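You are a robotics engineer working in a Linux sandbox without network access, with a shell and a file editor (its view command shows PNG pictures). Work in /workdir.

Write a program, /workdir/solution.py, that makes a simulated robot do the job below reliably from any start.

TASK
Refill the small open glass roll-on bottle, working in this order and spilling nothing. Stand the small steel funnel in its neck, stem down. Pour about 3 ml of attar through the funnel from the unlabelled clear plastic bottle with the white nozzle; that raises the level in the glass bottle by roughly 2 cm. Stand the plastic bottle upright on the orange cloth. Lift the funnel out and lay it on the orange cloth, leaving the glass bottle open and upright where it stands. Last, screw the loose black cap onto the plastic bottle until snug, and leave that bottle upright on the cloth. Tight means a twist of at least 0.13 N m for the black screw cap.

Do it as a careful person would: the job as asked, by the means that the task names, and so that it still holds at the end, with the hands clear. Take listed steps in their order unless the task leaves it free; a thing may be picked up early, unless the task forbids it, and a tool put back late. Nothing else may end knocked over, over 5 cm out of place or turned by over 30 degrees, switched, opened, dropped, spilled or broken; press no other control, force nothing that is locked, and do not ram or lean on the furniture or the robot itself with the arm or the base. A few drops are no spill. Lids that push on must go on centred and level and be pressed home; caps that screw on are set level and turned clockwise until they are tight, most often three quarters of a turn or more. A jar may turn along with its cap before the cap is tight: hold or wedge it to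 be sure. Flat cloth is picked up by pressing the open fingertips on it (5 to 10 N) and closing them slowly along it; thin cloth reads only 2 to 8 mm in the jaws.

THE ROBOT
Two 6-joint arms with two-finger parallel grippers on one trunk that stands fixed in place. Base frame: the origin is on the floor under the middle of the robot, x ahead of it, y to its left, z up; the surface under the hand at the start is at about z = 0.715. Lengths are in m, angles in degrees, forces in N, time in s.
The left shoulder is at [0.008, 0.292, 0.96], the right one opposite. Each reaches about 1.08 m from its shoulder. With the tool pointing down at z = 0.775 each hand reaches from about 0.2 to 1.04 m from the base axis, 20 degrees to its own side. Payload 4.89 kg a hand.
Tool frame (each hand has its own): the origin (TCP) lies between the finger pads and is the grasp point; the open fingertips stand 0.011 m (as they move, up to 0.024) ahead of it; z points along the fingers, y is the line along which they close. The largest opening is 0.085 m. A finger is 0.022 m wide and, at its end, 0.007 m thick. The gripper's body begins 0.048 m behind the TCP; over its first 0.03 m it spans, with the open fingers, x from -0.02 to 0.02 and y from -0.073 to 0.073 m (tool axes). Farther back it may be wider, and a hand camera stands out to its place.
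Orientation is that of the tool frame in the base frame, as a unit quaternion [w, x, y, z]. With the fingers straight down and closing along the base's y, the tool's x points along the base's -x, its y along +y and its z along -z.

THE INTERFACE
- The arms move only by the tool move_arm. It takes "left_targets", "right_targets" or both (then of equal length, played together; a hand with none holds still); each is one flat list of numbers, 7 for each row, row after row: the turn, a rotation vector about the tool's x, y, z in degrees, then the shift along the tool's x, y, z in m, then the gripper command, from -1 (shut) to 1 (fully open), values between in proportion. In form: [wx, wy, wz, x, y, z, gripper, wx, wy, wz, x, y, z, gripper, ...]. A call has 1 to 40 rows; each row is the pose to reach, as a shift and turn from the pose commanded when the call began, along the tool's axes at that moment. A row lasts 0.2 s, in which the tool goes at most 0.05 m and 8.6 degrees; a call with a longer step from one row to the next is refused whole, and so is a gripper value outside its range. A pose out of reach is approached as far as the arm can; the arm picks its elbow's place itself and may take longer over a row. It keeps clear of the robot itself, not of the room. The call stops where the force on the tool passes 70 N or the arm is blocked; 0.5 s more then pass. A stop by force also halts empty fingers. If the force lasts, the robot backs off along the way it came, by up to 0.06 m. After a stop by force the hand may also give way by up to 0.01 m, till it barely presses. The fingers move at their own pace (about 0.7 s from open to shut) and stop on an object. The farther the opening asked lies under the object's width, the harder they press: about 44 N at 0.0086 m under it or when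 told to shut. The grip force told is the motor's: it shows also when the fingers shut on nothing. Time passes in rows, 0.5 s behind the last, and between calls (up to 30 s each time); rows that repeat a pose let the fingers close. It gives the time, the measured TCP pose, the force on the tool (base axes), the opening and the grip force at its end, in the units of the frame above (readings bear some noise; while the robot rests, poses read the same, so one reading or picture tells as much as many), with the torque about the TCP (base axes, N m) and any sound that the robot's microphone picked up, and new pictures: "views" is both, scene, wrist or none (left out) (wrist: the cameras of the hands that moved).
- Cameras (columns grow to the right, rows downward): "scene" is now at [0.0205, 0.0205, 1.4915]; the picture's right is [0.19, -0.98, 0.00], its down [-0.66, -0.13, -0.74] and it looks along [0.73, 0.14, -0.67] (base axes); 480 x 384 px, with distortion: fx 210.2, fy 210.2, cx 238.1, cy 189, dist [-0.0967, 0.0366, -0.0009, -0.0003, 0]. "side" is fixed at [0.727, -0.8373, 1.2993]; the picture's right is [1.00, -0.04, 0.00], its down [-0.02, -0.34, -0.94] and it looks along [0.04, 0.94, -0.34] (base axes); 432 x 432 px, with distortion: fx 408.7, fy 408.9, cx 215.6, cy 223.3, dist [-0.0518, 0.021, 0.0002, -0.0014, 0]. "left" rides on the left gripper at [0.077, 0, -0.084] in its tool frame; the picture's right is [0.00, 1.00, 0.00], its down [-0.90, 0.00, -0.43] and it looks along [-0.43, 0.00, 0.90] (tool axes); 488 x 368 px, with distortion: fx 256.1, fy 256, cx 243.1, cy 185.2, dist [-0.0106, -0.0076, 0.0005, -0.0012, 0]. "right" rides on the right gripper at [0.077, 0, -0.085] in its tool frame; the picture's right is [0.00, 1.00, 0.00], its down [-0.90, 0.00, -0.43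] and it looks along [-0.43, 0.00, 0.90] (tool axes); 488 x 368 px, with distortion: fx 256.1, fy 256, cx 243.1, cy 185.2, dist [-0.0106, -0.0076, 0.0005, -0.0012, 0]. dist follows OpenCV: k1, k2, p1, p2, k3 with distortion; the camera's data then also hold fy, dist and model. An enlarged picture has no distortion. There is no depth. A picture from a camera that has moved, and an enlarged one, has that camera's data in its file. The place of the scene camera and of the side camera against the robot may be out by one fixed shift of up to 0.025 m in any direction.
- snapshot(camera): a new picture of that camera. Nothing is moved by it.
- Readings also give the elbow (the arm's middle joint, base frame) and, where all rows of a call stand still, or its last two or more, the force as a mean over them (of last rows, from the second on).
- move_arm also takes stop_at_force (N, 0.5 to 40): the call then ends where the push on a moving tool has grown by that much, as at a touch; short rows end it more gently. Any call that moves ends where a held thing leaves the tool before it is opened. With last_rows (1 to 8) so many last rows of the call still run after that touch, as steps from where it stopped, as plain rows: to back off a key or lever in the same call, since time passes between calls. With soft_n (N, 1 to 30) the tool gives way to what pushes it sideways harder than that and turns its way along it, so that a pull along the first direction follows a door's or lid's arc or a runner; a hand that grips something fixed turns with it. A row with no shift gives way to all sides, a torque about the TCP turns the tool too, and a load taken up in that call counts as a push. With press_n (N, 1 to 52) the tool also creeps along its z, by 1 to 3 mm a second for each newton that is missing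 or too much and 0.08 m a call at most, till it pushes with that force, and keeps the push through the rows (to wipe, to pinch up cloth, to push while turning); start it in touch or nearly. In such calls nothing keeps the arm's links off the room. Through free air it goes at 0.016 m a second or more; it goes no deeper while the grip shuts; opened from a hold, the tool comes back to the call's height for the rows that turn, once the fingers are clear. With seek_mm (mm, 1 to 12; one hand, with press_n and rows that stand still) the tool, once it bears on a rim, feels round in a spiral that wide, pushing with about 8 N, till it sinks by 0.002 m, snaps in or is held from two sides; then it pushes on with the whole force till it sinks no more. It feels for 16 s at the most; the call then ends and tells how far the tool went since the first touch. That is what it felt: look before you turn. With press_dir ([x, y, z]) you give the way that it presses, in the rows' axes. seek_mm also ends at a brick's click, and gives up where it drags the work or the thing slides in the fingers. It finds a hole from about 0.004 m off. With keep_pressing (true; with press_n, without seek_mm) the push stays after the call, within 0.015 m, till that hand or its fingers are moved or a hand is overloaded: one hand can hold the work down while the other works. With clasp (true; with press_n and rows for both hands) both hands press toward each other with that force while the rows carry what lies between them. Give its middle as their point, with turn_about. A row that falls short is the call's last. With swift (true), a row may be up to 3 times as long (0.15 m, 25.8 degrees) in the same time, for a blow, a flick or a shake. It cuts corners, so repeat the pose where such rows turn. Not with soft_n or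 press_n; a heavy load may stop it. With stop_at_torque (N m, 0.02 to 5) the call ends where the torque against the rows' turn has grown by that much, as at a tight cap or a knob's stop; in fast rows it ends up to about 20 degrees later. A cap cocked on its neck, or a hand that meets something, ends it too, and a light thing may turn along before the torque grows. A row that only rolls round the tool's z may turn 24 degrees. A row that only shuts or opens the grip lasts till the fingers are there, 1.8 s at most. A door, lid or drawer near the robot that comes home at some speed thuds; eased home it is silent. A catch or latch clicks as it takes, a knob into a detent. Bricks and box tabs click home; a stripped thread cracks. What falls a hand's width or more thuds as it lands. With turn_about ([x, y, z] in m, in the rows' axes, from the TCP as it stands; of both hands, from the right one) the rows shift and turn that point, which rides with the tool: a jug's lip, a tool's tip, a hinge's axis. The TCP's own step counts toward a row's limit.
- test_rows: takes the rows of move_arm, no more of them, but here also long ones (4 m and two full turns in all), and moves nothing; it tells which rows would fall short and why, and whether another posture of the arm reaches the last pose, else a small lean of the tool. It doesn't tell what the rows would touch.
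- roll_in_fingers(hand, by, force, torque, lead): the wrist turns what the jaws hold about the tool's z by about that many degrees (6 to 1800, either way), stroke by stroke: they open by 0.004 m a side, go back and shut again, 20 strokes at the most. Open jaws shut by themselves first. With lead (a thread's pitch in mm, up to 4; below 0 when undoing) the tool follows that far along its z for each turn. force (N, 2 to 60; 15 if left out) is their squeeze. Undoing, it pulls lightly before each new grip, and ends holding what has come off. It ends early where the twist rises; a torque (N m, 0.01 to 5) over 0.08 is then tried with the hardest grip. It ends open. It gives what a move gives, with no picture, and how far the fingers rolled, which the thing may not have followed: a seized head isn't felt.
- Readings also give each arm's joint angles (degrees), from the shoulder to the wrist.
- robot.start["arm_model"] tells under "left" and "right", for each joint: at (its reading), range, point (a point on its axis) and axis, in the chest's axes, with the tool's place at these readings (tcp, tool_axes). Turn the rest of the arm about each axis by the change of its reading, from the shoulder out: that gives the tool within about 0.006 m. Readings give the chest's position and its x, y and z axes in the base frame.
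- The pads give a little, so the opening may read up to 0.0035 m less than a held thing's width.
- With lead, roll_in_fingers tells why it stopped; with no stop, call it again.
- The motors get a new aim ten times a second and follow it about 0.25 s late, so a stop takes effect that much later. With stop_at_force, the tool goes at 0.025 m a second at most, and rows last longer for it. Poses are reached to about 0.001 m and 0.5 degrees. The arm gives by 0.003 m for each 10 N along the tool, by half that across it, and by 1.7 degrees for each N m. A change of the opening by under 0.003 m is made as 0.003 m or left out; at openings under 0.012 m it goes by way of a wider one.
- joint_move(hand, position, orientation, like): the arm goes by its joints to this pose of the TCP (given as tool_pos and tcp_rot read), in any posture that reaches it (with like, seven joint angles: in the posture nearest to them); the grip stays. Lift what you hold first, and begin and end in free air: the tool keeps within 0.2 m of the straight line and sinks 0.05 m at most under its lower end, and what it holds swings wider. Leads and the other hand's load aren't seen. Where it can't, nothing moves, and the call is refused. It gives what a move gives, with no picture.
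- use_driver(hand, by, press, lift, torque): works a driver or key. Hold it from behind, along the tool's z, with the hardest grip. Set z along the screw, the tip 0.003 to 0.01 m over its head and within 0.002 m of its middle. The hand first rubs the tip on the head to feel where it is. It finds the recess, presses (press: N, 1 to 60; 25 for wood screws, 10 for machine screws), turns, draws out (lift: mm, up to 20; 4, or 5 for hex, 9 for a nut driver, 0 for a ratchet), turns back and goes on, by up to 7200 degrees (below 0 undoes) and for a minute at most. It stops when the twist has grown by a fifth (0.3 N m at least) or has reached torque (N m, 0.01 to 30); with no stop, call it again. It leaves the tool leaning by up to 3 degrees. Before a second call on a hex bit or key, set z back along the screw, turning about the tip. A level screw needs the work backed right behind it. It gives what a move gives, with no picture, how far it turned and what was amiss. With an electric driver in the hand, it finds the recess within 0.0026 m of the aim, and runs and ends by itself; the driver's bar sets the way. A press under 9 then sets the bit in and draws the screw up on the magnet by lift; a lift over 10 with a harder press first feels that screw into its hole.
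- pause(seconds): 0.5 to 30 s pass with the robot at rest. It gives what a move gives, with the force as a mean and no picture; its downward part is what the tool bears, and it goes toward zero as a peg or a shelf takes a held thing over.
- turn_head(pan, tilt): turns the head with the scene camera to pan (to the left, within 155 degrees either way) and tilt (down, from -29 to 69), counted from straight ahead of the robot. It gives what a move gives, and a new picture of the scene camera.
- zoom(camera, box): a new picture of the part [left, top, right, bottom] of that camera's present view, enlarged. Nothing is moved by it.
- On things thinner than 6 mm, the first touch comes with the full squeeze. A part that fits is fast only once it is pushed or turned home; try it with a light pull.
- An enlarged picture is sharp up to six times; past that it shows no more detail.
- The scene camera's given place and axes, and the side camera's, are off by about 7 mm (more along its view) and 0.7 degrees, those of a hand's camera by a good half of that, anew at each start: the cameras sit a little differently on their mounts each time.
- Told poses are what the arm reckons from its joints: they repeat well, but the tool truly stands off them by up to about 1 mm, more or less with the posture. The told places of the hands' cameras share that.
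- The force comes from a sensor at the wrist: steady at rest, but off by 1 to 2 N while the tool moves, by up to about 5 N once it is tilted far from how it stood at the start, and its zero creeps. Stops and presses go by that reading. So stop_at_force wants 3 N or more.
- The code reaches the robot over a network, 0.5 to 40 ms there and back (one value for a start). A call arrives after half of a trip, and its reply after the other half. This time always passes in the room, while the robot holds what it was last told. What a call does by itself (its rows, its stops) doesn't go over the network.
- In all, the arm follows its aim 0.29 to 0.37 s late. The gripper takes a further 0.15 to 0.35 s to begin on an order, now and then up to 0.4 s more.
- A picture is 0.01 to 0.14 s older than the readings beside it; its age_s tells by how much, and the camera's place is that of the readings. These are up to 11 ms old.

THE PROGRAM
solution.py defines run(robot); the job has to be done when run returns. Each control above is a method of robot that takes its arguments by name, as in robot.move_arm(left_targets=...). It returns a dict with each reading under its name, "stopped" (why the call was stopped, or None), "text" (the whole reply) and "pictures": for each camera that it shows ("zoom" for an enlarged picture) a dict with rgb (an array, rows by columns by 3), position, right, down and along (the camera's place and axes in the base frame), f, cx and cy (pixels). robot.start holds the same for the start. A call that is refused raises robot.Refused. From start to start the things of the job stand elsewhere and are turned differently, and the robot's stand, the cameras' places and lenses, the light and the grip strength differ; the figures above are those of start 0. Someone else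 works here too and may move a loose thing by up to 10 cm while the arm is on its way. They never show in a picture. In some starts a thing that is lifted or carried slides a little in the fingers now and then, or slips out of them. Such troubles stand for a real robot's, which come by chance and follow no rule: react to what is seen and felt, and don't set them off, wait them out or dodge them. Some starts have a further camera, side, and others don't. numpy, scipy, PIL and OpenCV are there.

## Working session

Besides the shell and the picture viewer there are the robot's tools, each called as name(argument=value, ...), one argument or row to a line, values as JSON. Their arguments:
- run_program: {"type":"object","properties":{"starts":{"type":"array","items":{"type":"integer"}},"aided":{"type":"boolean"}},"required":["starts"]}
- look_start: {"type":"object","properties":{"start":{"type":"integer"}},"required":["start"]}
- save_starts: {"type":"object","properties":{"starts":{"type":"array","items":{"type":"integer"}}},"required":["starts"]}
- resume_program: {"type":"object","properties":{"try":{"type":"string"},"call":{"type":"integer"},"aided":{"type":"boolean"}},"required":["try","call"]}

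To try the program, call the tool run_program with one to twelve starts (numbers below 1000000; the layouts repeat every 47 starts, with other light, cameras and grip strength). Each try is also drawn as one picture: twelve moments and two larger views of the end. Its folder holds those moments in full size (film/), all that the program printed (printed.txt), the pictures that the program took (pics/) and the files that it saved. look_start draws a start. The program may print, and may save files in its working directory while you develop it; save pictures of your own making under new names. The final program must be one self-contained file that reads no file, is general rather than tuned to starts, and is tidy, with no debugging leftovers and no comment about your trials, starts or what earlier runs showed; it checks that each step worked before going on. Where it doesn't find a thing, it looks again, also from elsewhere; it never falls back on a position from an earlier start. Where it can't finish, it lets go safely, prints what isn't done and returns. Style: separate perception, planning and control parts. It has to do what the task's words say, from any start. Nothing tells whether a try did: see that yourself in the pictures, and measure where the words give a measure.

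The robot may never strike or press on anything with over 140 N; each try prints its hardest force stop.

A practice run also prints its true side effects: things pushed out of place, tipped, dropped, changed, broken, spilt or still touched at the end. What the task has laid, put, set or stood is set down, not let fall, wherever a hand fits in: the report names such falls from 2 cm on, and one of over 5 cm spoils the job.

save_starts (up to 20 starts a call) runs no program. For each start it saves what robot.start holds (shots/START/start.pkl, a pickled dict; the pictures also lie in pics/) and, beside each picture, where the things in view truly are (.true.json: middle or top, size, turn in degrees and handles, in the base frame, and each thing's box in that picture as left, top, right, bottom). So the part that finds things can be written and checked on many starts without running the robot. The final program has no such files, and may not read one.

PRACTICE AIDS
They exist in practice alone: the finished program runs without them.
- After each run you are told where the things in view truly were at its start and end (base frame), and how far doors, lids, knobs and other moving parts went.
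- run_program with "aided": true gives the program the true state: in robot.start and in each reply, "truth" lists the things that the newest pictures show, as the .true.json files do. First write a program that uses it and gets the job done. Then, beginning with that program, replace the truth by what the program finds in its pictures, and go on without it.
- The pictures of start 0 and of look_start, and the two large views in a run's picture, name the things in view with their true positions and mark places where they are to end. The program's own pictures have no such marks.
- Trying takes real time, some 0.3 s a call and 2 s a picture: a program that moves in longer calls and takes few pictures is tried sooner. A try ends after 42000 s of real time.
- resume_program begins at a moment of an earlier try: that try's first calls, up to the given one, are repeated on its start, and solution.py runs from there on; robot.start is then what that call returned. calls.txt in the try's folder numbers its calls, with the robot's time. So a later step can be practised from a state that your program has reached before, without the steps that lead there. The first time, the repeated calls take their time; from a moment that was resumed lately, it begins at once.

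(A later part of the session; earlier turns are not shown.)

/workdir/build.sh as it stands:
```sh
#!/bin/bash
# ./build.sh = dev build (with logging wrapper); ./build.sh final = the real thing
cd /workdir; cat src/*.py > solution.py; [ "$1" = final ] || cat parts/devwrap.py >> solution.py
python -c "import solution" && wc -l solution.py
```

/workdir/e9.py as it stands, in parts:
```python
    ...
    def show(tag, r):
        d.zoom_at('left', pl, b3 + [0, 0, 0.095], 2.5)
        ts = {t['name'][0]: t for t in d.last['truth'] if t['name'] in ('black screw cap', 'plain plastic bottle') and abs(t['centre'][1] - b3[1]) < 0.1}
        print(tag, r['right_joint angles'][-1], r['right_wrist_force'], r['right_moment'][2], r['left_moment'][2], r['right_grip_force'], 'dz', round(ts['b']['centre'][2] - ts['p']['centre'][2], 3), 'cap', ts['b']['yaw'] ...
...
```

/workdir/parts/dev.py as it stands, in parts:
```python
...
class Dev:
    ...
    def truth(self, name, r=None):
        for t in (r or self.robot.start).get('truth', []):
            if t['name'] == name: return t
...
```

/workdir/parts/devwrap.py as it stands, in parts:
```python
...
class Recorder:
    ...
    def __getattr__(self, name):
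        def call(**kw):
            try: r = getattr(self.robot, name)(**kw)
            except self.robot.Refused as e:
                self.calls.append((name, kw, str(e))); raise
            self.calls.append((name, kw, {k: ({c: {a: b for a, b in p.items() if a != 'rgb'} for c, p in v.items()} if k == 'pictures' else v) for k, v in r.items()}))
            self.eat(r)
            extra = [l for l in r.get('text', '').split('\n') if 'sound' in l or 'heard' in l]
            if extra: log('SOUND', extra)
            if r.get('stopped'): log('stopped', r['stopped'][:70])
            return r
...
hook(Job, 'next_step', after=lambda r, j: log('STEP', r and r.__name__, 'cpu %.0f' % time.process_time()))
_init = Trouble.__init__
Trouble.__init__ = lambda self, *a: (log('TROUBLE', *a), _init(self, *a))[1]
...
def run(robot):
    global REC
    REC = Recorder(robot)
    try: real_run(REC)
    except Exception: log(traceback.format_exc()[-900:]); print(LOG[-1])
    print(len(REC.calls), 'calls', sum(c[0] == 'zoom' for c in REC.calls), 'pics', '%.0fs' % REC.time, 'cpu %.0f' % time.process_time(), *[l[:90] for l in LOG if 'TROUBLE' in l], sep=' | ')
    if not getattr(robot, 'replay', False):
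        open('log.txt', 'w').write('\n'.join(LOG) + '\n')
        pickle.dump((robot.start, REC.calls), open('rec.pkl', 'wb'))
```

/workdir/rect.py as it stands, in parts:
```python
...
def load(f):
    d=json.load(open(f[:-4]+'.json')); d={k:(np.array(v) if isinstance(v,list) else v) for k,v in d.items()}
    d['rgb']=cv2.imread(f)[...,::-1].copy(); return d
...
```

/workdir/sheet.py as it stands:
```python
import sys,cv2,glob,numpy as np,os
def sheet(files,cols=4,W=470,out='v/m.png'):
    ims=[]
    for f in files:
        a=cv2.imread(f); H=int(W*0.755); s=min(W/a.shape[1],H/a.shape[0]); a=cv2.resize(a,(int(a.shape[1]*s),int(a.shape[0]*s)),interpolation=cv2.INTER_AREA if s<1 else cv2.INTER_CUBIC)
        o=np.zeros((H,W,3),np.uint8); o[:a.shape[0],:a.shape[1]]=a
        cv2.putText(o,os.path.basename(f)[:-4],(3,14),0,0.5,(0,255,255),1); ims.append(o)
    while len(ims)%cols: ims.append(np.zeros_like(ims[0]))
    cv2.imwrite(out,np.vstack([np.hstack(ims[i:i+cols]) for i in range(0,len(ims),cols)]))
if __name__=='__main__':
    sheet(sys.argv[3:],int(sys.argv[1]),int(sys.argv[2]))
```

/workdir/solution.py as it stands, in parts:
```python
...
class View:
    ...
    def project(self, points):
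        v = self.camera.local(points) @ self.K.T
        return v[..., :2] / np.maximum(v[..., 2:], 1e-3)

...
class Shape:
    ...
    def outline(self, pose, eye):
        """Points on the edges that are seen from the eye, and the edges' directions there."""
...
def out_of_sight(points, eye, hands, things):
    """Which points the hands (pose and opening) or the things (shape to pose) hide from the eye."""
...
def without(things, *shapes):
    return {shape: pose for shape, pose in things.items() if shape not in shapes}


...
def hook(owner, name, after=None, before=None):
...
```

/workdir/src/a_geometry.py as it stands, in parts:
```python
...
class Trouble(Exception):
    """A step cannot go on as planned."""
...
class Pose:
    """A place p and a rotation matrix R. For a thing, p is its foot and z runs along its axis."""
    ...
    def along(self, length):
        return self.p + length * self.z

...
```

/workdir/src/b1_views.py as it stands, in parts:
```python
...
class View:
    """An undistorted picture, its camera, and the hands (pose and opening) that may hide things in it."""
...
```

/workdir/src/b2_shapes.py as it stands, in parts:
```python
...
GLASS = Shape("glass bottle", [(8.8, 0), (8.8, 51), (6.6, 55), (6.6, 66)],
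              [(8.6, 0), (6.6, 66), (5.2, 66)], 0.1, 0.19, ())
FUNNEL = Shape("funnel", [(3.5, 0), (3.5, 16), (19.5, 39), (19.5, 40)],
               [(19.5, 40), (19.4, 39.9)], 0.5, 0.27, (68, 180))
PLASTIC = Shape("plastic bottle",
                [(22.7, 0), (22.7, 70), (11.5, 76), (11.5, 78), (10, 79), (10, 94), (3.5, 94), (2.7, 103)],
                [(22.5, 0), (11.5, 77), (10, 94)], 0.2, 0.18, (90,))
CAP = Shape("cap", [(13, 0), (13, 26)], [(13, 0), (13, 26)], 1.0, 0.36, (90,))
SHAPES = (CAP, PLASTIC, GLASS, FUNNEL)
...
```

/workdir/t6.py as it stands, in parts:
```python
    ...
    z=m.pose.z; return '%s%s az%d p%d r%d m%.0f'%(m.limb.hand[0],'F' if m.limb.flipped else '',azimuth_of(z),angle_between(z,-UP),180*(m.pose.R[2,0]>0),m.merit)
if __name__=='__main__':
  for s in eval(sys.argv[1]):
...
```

```bash
cd /workdir && sed -i "s/if not getattr(robot, 'replay', False):/if type(robot).__name__ != 'Replay':/; s/try: real_run(REC)/try: real_run(REC)/; s/log(traceback.format_exc()\[-900:\]); print(LOG\[-1\])/log(traceback.format_exc()[-1500:]); print('CRASH', LOG[-1][-200:])/" parts/devwrap.py && cat > replay.py <<'E'
"""python replay.py RUN : replay recorded replies through the current solution.py (dev build)."""
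import sys, pickle, glob, cv2, numpy as np
class Replay:
    class Refused(Exception): pass
    def __init__(self, run, stop=None):
        self.start, self.calls = pickle.load(open(f'runs/{run}/rec.pkl', 'rb')); self.n = 0; self.stop = stop
        files = sorted(glob.glob(f'runs/{run}/pics/*_zoom.png'), key=lambda f: int(f.split('/')[-1].split('_')[0]))
        self.files = dict(zip([k for k, c in enumerate(self.calls) if c[0] == 'zoom'], files))
    def reply(self, k):
        r = self.calls[k][2]
        if k in self.files: r['pictures']['zoom']['rgb'] = cv2.imread(self.files[k])[..., ::-1].copy()
        return r
    def __getattr__(self, name):
        def call(**kw):
            if self.n >= len(self.calls) or self.n == self.stop or self.calls[self.n][0] != name: raise EOFError(f'diverged at {self.n}')
            self.n += 1
            if isinstance(self.calls[self.n - 1][2], str): raise self.Refused(self.calls[self.n - 1][2])
            return self.reply(self.n - 1)
        return call
if __name__ == '__main__':
    import solution
    solution.run(Replay(sys.argv[1])); print('\n'.join(solution.LOG))
E
./build.sh
```

```text
1667 solution.py
```

run_program(
  starts=[7],
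  aided=true,
)

```text
start 7: the program ran to its end; ended at 360 s after 246 calls; force stops 0; side effects: musk bottle is still touched; musk bottle/cap is still touched; picture: runs/018_start7/film.png
truly, at the start (base frame, m): small steel funnel middle [0.927, -0.054, 0.865], turned -47.0 degrees; roll-on bottle middle [0.805, 0.044, 0.878], turned -84.0 degrees; cloth-covered stand middle [0.871, 0.013, 0.78], turned -90.0 degrees; plain plastic bottle middle [0.911, 0.144, 0.891], turned -1.0 degrees; orange cloth top [0.875, 0.005, 0.845], turned -90.0 degrees
truly, at the end (base frame, m): small steel funnel middle [0.93, -0.06, 0.857], turned 162.0 degrees; roll-on bottle middle [0.805, 0.044, 0.878], turned -84.0 degrees; cloth-covered stand middle [0.871, 0.013, 0.78], turned -90.0 degrees; plain plastic bottle middle [0.801, -0.091, 0.891], turned -16.0 degrees; orange cloth top [0.875, 0.005, 0.845], turned -90.0 degrees; black screw cap middle [0.802, -0.091, 0.958], turned 23.0 degrees; white nozzle middle [0.801, -0.091, 0.937], turned -16.0 degrees; roller plug middle [0.895, -0.001, 0.851], turned 136.0 degrees; tester card middle [0.57, -0.14, 0.715], turned -86.0 degrees; atomiser button middle [0.79, -0.39, 0.813], slid to -0.0 (shut 0.0, open 0.006); tester card middle [0.58, -0.24, 0.715], turned -95.0 degrees; syringe plunger middle [0.634, 0.154, 0.724], slid to -0.0 (shut 0.0, open 0.058); rose water atomiser middle [0.79, -0.39, 0.758], turned -90.0 degrees; syringe middle [0.635, 0.172, 0.724], turned -96.0 degrees; steel tumbler middle [0.94, -0.39, 0.75], turned -90.0 degrees; felt pen middle [0.564, 0.161, 0.719], turned 8.0 degrees
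truly, parts that move: atomiser button slides from 0 (shut) to 6 (open) mm: -0 at the start, -0 to -0 on the way, -0 at the end; syringe plunger slides from 0 (shut) to 58 (open) mm: -0 at the start, -0 to -0 on the way, -0 at the end; oil pump slides from 0 (shut) to 13 (open) mm: -0 at the start, -0 to -0 on the way, -0 at the end
CRASH ^^^^^^^^^^^^^^^^^^^^^^
  File "solution.py", line 1349, in line_up
    raise Trouble(f"the {self.holds[hand].grip.shape.name} could not be lined up")
<run_path>.Trouble: the cap could not be lined up

246 | calls | 102 | pics | 360s | cpu 39 | 246 360s TROUBLE the cap could not be lined up
```

```bash
cd /workdir && ls runs/018_start7; cat runs/018_start7/log.txt | cut -c1-150 | grep -v '^ *File\|^    '
```

```text
calls.txt
film
film.png
log.txt
pics
printed.txt
rec.pkl
solution.py
0 0s STEP survey cpu 0
30 42s cal (743.6,-181.4,846.5) (995.6,188.1,846.5) 1094 (2.0,1.3,-1.5)[-0.11  0.14  0.16] (-1.1,2.6,-1.1)[-0.08 -0.03 -0.24]
30 42s  find cap (0,) 0.64 err(-1.0,-0.8,1.3) t0.6/0
30 42s  find plastic bottle (0,) 0.44 err(-0.5,-0.3,1.8) t0.3/0
30 42s  find glass bottle (0,) 0.40 err(-0.7,-0.1,1.7) t0.2/0
30 42s  find funnel (0,) 0.63 err(-0.4,-0.1,1.2) t1.7/0
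30 42s  rest cap lll 0.70 err(-1.0,-0.8,1.3) t0.6/0
30 42s  rest plastic bottle lll 0.44 err(-0.5,-0.3,1.8) t0.3/0
30 42s  rest glass bottle lll 0.40 err(-0.8,-0.1,1.7) t0.2/0
30 42s  rest funnel lll 0.63 err(-0.4,-0.0,1.3) t2.0/0
30 42s litter 8 (890.6,-6.4,852.5)(898.6,5.6,860.5)
30 42s STEP seat_funnel cpu 17
30 42s grasp funnel r az14 p46 r0 m32
33 64s  rest funnel r 0.55 err(-3.4,-0.3,1.7) t0.2/0
36 67s  rest funnel r 0.42 err(-3.4,-0.4,1.7) t0.3/0
39 70s  rest funnel r 0.37 err(-3.8,-0.6,1.1) t0.1/0
41 73s  closed 0.0407 21.4 [-2.3 -0.7  0.7]
44 76s  held funnel r 0.37 err(-3.3,0.1,1.5) t0.3/0 chg (-0.5,0.6,0.4) 0.3
45 80s lookout l az-105 p64 r0 m-15
48 88s  rest glass bottle lr 0.29 err(0.6,0.5,0.4) t0.6/0
48 88s  held funnel lr 0.47 err(0.4,0.5,0.6) t0.6/0 chg (-2.2,-0.9,2.8) 0.9
52 91s  rest glass bottle lr 0.28 err(0.6,0.2,0.3) t0.8/0
52 91s  held funnel lr 0.43 err(1.0,0.6,0.9) t2.0/2 chg (-0.9,0.7,0.6) 1.2
56 93s  rest glass bottle lr 0.28 err(0.3,0.0,-0.2) t0.6/0
56 93s  held funnel lr 0.45 err(0.6,0.7,0.7) t1.1/1 chg (0.9,-0.1,-0.2) 0.2
60 96s  rest glass bottle lr 0.28 err(0.1,-0.2,0.1) t0.6/0
60 96s  held funnel lr 0.46 err(0.4,0.6,0.9) t1.1/1 chg (-0.3,0.0,-0.2) 0.5
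64 98s  rest glass bottle lr 0.27 err(0.6,0.3,0.4) t1.0/0
64 98s  held funnel lr 0.45 err(0.7,0.7,0.9) t0.8/1 chg (-0.2,-0.1,-0.0) 1.3
67 107s stopped stopped in row 25 (right hand): the force on the tool changed by as mu
67 107s  feel True (793.4,36.0,942.7) [-2.1 -0.6  1.9]
71 112s  rest funnel l 0.36 err(1.4,2.8,0.7) t0.7/1
72 112s  rest glass bottle l 0.33 err(0.8,0.5,0.7) t0.6/0
72 112s STEP pour cpu 20
73 120s grasp plastic bottle lF az-14 p80 r180 m18
78 139s  rest plastic bottle l 0.38 err(0.3,-0.9,0.4) t0.1/0
81 142s  rest plastic bottle l 0.36 err(0.9,-1.2,-0.5) t0.6/0
84 145s  rest plastic bottle l 0.32 err(0.9,-0.8,0.2) t0.5/0
87 149s  closed 0.0432 19.6 [ 0.6  0.  -1.4]
90 152s  held plastic bottle l 0.33 err(1.6,-0.8,-0.3) t0.3/0 chg (-0.3,0.5,1.6) 0.2
91 155s lookout r az90 p57 r0 m-8
94 164s  rest glass bottle r 0.22 err(0.6,0.4,0.2) t0.8/0
97 168s  rest funnel lr 0.56 err(0.7,-1.7,0.3) t0.5/1
97 168s  held plastic bottle lr 0.41 err(0.4,-1.0,0.4) t59.5/60 chg (1.8,-0.6,-1.9) 0.3
98 168s  level 11.0 0.004
101 171s  level 10.5 0.006
103 172s  level 10.5 0.006
105 173s  level 10.5 0.007
107 174s  level 10.5 0.007
109 176s  level 10.5 0.010
111 177s  level 10.8 0.009
113 178s  level 10.8 0.008
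115 179s  level 10.8 0.009
117 180s  level 10.5 0.026
119 181s  level 10.0 0.000
121 182s  level 11.5 0.063
123 183s  level 12.2 0.080
125 184s  level 14.2 0.101
127 185s  level 14.5 0.103
129 186s  level 16.8 0.100
131 187s  level 18.5 0.079
133 188s  level 19.8 0.078
135 190s  level 21.5 0.088
137 191s  level 24.5 0.031
139 192s  level 25.2 0.069
141 193s  level 26.5 0.115
143 194s  level 26.5 0.122
145 195s  level 28.0 0.119
148 201s  level 29.2 0.125
149 206s STEP stand_bottle cpu 23
149 206s put lF az-30 p79 r180 m44 (796.2,-88.0,892.3)
152 221s  held plastic bottle l 0.33 err(0.8,-1.4,-0.7) t0.1/0 chg (-2.0,0.2,1.3) 0.2
155 227s stopped stopped in row 13 (left hand): the force on the tool changed by as muc
155 227s  feel True (796.3,-87.2,892.5) [ 0.8 -0.3 -1.3]
159 232s  rest plastic bottle l 0.39 err(1.7,-1.9,-1.7) t0.7/0
159 232s STEP lay_funnel cpu 26
160 244s grasp funnel r az29 p45 r0 m27
163 253s  rest funnel r 0.57 err(-3.4,-1.7,2.3) t0.5/1
165 254s  rest funnel r 0.46 err(-3.6,-2.0,2.1) t0.6/1
168 257s  rest funnel r 0.36 err(-4.6,-2.3,1.4) t0.5/1
171 261s  closed 0.0407 20.5 [-2.  -0.5  0.9]
174 264s  held funnel r 0.37 err(-3.3,-1.9,1.6) t1.1/1 chg (-0.7,0.3,0.8) 0.7
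174 264s put r az61 p22 r180 m29 (920.8,-80.6,876.5)
177 278s  held funnel r 0.31 err(-0.5,0.5,2.5) t68.2/68 chg (-0.3,0.4,1.1) 0.2
179 282s stopped stopped in row 7 (right hand): the force on the tool changed by as muc
179 282s  feel True (920.5,-80.6,880.7) [-0.2  0.6  1.5]
183 287s  rest funnel r 0.42 err(-0.2,-1.0,-0.8) t66.1/67
183 287s STEP screw_cap cpu 34
183 287s grasp cap r az30 p14 r0 m18
187 300s  rest cap r 0.47 err(1.1,0.8,-1.0) t1.3/0
189 302s  rest cap r 0.43 err(2.3,1.2,-1.5) t1.5/0
192 305s  rest cap r 0.34 err(2.6,1.4,-1.1) t1.3/0
195 309s  closed 0.0259 24.4 [-1.  -0.3  0.2]
198 312s  held cap r 0.37 err(2.4,1.4,-0.6) t2.0/1 chg (0.1,-0.1,-0.5) 0.7
199 320s grasp plastic bottle lF az-29 p87 r180 m12
201 328s  rest plastic bottle l 0.34 err(2.9,-2.5,-1.5) t1.4/0
204 330s  rest plastic bottle l 0.36 err(2.1,-2.1,-0.8) t1.2/0
206 332s  rest plastic bottle l 0.34 err(1.3,-1.6,-0.5) t1.1/0
208 335s  closed 0.0432 20.4 [ 0.5  0.6 -1.9]
210 335s  rest plastic bottle lr 0.31 err(1.3,0.3,0.1) t1.9/0
210 335s  held cap lr 0.29 err(0.9,-0.2,1.7) t2.6/2 chg (3.3,0.2,-3.5) 2.7
214 338s  rest plastic bottle lr 0.33 err(1.1,0.3,-0.2) t2.1/0
214 338s  held cap lr 0.33 err(0.5,0.6,0.4) t4.5/6 chg (-1.5,-0.3,1.4) 2.7
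218 340s  rest plastic bottle lr 0.34 err(1.0,0.2,-0.3) t2.2/0
218 340s  held cap lr 0.32 err(0.1,0.3,0.7) t4.0/4 chg (-0.4,0.5,0.5) 2.0
224 345s  rest plastic bottle lr 0.35 err(1.2,0.2,1.7) t1.6/0
224 345s  held cap lr 0.39 err(0.1,1.2,-0.7) t0.8/3 chg (-0.0,0.1,0.6) 1.2
228 348s  rest plastic bottle lr 0.37 err(1.2,0.3,2.5) t1.2/0
228 348s  held cap lr 0.36 err(1.4,-0.1,0.7) t0.9/3 chg (1.8,-0.0,-1.6) 0.8
232 350s  rest plastic bottle lr 0.37 err(1.0,0.2,2.4) t1.0/0
232 350s  held cap lr 0.35 err(0.2,0.2,1.1) t1.8/4 chg (-0.4,0.2,0.1) 0.7
236 352s  rest plastic bottle lr 0.36 err(0.8,0.3,3.0) t1.0/0
236 352s  held cap lr 0.34 err(-0.6,0.5,0.5) t2.4/3 chg (-1.8,-0.6,1.3) 1.8
240 355s  rest plastic bottle lr 0.36 err(0.9,0.3,2.6) t0.9/0
240 355s  held cap lr 0.33 err(0.2,-0.7,1.0) t0.9/2 chg (1.3,0.6,-1.7) 0.2
244 357s  rest plastic bottle lr 0.36 err(1.2,0.1,3.4) t0.9/0
244 357s  held cap lr 0.32 err(0.1,-0.8,0.6) t2.2/2 chg (0.0,0.1,0.4) 1.4
246 360s TROUBLE the cap could not be lined up
246 360s Traceback (most recent call last):
<run_path>.Trouble: the cap could not be lined up
```

View /workdir/runs/018_start7/film.png

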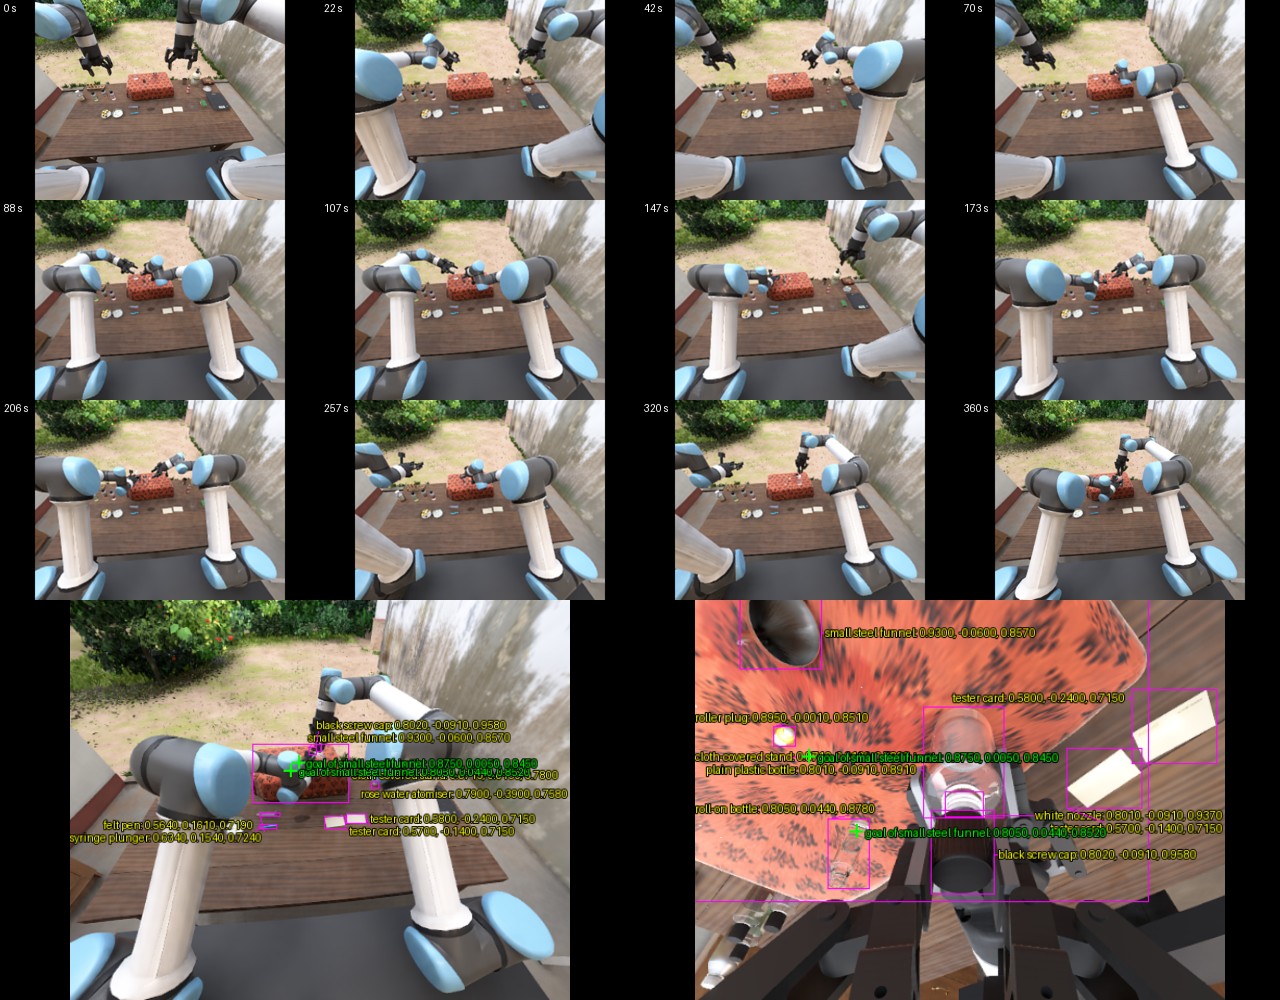

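```bash
cd /workdir && cat > show.py <<'E'
"""python show.py RUN cols width call... : draw fitted outlines on the views used by the fits at these log call numbers."""
import sys, cv2, numpy as np
from replay import Replay
import solution as S
from sheet import sheet
want = [int(a) for a in sys.argv[4:]]; ims = {}
def draw(shape, pose, views, things, col):
    n = len(S.REC.calls)
    if n not in want or S.QUIET[0]: return
    for k, v in enumerate(views):
        im = ims.setdefault((n, k), cv2.resize(v.rgb[..., ::-1].astype(np.uint8), None, fx=2, fy=2, interpolation=cv2.INTER_CUBIC))
        pts, _ = shape.outline(pose, v.camera.p)
        hid = S.out_of_sight(pts, v.camera.p, v.hands, S.without(things, shape))
        for u, h in zip(v.project(pts), hid): cv2.circle(im, (int(2 * u[0] + 1), int(2 * u[1] + 1)), 2, (255, 0, 0) if h else col, -1)
S.hook(S.G, 'fit_resting', after=lambda r, s, p, v, th, *a: draw(s, r[0], v, th, (0, 255, 0)))
S.hook(S.G, 'fit_held', after=lambda r, s, p, t, v, th, *a: draw(s, r[0], v, th, (0, 255, 255)))
S.run(Replay(sys.argv[1], max(want)))
fs = []
for (n, k), im in sorted(ims.items()): fs.append(f'v/{n}_{k}.png'); cv2.imwrite(fs[-1], im)
sheet(fs, int(sys.argv[2]), int(sys.argv[3]))
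E
time python show.py 018_start7 3 520 39 52 210 232 97
```

```text
CRASH ame: raise EOFError(f'diverged at {self.n}')
                                                                                          ^^^^^^^^^^^^^^^^^^^^^^^^^^^^^^^^^^^^^^^
EOFError: diverged at 34

34 | calls | 22 | pics | 66s | cpu 34Traceback (most recent call last):
  File "/workdir/show.py", line 20, in <module>
    sheet(fs, int(sys.argv[2]), int(sys.argv[3]))
    ~~~~~^^^^^^^^^^^^^^^^^^^^^^^^^^^^^^^^^^^^^^^^
  File "/workdir/sheet.py", line 9, in sheet
    cv2.imwrite(out,np.vstack([np.hstack(ims[i:i+cols]) for i in range(0,len(ims),cols)]))
                    ~~~~~~~~~^^^^^^^^^^^^^^^^^^^^^^^^^^^^^^^^^^^^^^^^^^^^^^^^^^^^^^^^^^^^
    return _nx.concatenate(arrs, 0, dtype=dtype, casting=casting)
           ~~~~~~~~~~~~~~~^^^^^^^^^^^^^^^^^^^^^^^^^^^^^^^^^^^^^^^
ValueError: need at least one array to concatenate

real	0m21.918s
user	0m32.399s
sys	0m1.596s
```

View /workdir/v/m.png

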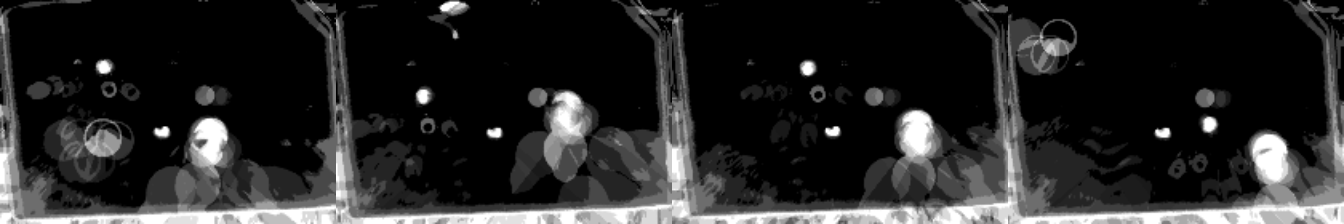

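```bash
cd /workdir && python - <<'E'
p='parts/devwrap.py'; s=open(p).read()
s=s.replace("_init = Trouble.__init__",'''FITS = []
def P(p): return (p.p, p.R)
def keep(kind, r, s, p, tool, v, th, a):
    if not QUIET[0]: FITS.append(dict(kind=kind, n=len(REC.calls), shape=s.name, prior=P(p), tool=tool and P(tool), things={k.name: P(x) for k, x in th.items()}, args=a, pose=P(r[0]), score=r[1],
        views=[(x.index, x.name, P(x.camera), [(P(h), o) for h, o in x.hands]) for x in v], truth={k: t for k, (n, t) in REC.truth.items() if n >= len(REC.calls) - 1}))
hook(Rig, 'enlarged', after=lambda r, *a: setattr(r, 'index', len(REC.calls) - 1))
hook(G, 'fit_resting', after=lambda r, s, p, v, th, *a: keep('rest', r, s, p, None, v, th, a))
hook(G, 'fit_held', after=lambda r, s, p, t, v, th, *a: keep('held', r, s, p, t, v, th, a))
hook(G, 'attar_level', after=lambda r, v, g, *a: keep('level', (g, r), GLASS, g, None, [v], {}, a))
_init = Trouble.__init__''').replace("pickle.dump((robot.start, REC.calls), open('rec.pkl', 'wb'))","pickle.dump((robot.start, REC.calls), open('rec.pkl', 'wb')); pickle.dump(FITS, open('fits.pkl', 'wb'))")
open(p,'w').write(s)
p='replay.py'; s=open(p).read()
a=s.index("        def call(**kw):"); b=s.index("        return call")
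s=s[:a]+'''        def call(**kw):
            out = {}
            while self.n < len(self.calls) and name == 'zoom' and self.calls[self.n][0] != 'zoom':
                out.update(self.calls[self.n][2]); self.n += 1; sys.modules['solution'].REC.calls.append(('skipped', {}, {}))
            if self.n >= len(self.calls) or (self.stop and self.n >= self.stop): raise EOFError(f'ended at {self.n}')
            if name != 'zoom' and self.calls[self.n][0] == 'zoom':
                self.extra = True; return {'stopped': None, 'drop': True}
            self.n += 1
            if isinstance(self.calls[self.n - 1][2], str): raise self.Refused(self.calls[self.n - 1][2])
            return {**out, **self.reply(self.n - 1)}
'''+s[b:]
s=s.replace("print('\\n'.join(solution.LOG))","print('\\n'.join(solution.LOG)); pickle.dump(solution.FITS, open(f'runs/{sys.argv[1]}/fits.pkl' if len(sys.argv) > 2 else '/tmp/fits.pkl', 'wb'))")
open(p,'w').write(s)
p='parts/devwrap.py'; s=open(p).read()
s=s.replace("            self.calls.append((name, kw, {k:","            if r.get('drop'): return r\n            self.calls.append((name, kw, {k:")
open(p,'w').write(s)
E
cat > fits.py <<'E'
"""Recorded fits of a run, with their views."""
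import pickle, sys, cv2, numpy as np
from replay import Replay
exec(''.join(open(f).read() for f in sorted(__import__('glob').glob('/workdir/src/*.py'))))
BY = {s.name: s for s in SHAPES}
TRUE_NAMES = {GLASS: 'roll-on bottle', FUNNEL: 'small steel funnel', PLASTIC: 'plain plastic bottle', CAP: 'black screw cap'}
def load(run, keep=lambda f: True):
    R = Replay(run); out = []
    for f in pickle.load(open(f'runs/{run}/fits.pkl', 'rb')):
        if not keep(f): continue
        views = []
        for k, name, cam, hands in f['views']:
            v = View(R.reply(k)['pictures']['zoom'], name, hands=[(Pose(*h), o) for h, o in hands]); v.camera = Pose(*cam); views.append(v)
        yield {**f, 'views': views, 'shape': BY[f['shape']], 'prior': Pose(*f['prior']), 'pose': Pose(*f['pose']), 'tool': f['tool'] and Pose(*f['tool']), 'things': {BY[k]: Pose(*p) for k, p in f['things'].items()}}
def canvas(v): return cv2.resize(v.rgb[..., ::-1].astype(np.uint8), None, fx=2, fy=2, interpolation=cv2.INTER_CUBIC)
def draw(im, v, shape, pose, things, col):
    pts, _ = shape.outline(pose, v.camera.p)
    hid = out_of_sight(pts, v.camera.p, v.hands, without(things, shape))
    for u, h in zip(v.project(pts), hid): cv2.circle(im, (int(2 * u[0] + 1), int(2 * u[1] + 1)), 2, (255, 0, 0) if h else col, -1)
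def mm(v): return '(' + ','.join('%.1f' % (1000 * x) for x in v) + ')'
E
cat > show.py <<'E'
"""python show.py RUN cols width call... : draw fitted outlines on the views used by the fits at these log call numbers."""
from fits import *
from sheet import sheet
want = [int(a) for a in sys.argv[4:]]; ims = {}
for f in load(sys.argv[1], lambda f: f['n'] in want):
    for k, v in enumerate(f['views']):
        im = ims.setdefault((f['n'], k), canvas(v))
        if f['kind'] == 'level':
            for h, c in ((f['score'][0], (0, 255, 0)),):
                u = v.project(f['pose'].along(h)) * 2; cv2.line(im, (int(u[0]) - 250, int(u[1])), (int(u[0]) - 150, int(u[1])), c, 2)
        else: draw(im, v, f['shape'], f['pose'], f['things'], (0, 255, 0) if f['kind'] == 'rest' else (0, 255, 255))
fs = []
for (n, k), im in sorted(ims.items()): fs.append(f'v/{n}_{k}.png'); cv2.imwrite(fs[-1], im)
sheet(fs, int(sys.argv[2]), int(sys.argv[3]))
E
./build.sh; time python replay.py 018_start7 save | cut -c1-140 | sed -n '1,34p;$p'
```

```text
1677 solution.py
CRASH ^^^^^^^^^^^^^^^
  File "/workdir/solution.py", line 1349, in line_up
    raise Trouble(f"the {self.holds[hand].grip.shape.name} could not be lined up")
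solution.Trouble: the cap could not be lined up

246 | calls | 102 | pics | 360s | cpu 53 | 246 360s TROUBLE the cap could not be lined up
0 0s STEP survey cpu 0
30 42s cal (743.6,-181.4,846.5) (995.6,188.1,846.5) 1094 (2.0,1.3,-1.5)[-0.11  0.14  0.16] (-1.1,2.6,-1.1)[-0.08 -0.03 -0.24]
30 42s  find cap (0,) 0.64 err(-1.0,-0.8,1.3) t0.6/0
30 42s  find plastic bottle (0,) 0.44 err(-0.5,-0.3,1.8) t0.3/0
30 42s  find glass bottle (0,) 0.40 err(-0.8,-0.1,1.7) t0.2/0
30 42s  find funnel (0,) 0.63 err(-0.4,-0.1,1.3) t1.7/0
30 42s  rest cap lll 0.70 err(-1.0,-0.8,1.3) t0.6/0
30 42s  rest plastic bottle lll 0.44 err(-0.5,-0.3,1.8) t0.3/0
30 42s  rest glass bottle lll 0.40 err(-0.8,-0.1,1.7) t0.2/0
30 42s  rest funnel lll 0.63 err(-0.4,-0.0,1.3) t2.0/0
30 42s litter 8 (890.6,-6.4,852.5)(898.6,5.6,860.5)
30 42s STEP seat_funnel cpu 28
30 42s grasp funnel r az14 p46 r0 m32
33 64s  rest funnel r 0.55 err(-3.4,-0.3,1.7) t0.2/0
36 67s  rest funnel r 0.42 err(-3.4,-0.4,1.7) t0.3/0
39 70s  rest funnel r 0.37 err(-3.8,-0.6,1.1) t0.1/0
41 73s  closed 0.0407 21.4 [-2.3 -0.7  0.7]
44 76s  held funnel r 0.37 err(-3.3,0.1,1.5) t0.3/0 chg (-0.5,0.7,0.4) 0.3
45 80s lookout l az-105 p64 r0 m-15
48 88s  rest glass bottle lr 0.29 err(0.6,0.5,0.4) t0.7/0
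48 88s  held funnel lr 0.47 err(0.4,0.5,0.6) t0.6/0 chg (-2.2,-0.9,2.8) 0.9
52 91s  rest glass bottle lr 0.28 err(0.6,0.2,0.3) t0.8/0
52 91s  held funnel lr 0.43 err(0.9,0.6,0.9) t2.0/2 chg (-0.9,0.7,0.5) 1.2
56 93s  rest glass bottle lr 0.28 err(0.3,0.0,-0.2) t0.6/0
56 93s  held funnel lr 0.45 err(0.6,0.7,0.7) t1.2/1 chg (0.8,-0.0,-0.2) 0.3
60 96s  rest glass bottle lr 0.28 err(0.1,-0.2,0.1) t0.6/0
60 96s  held funnel lr 0.46 err(0.4,0.6,0.9) t1.1/1 chg (-0.4,0.0,-0.2) 0.5
64 98s  rest glass bottle lr 0.27 err(0.6,0.3,0.4) t1.0/0

real	0m35.329s
user	0m51.702s
sys	0m1.091s
```

```bash
cd /workdir; time python show.py 018_start7 3 520 39 52 210 232 97
```

```text
real	0m1.058s
user	0m1.054s
sys	0m0.132s
```

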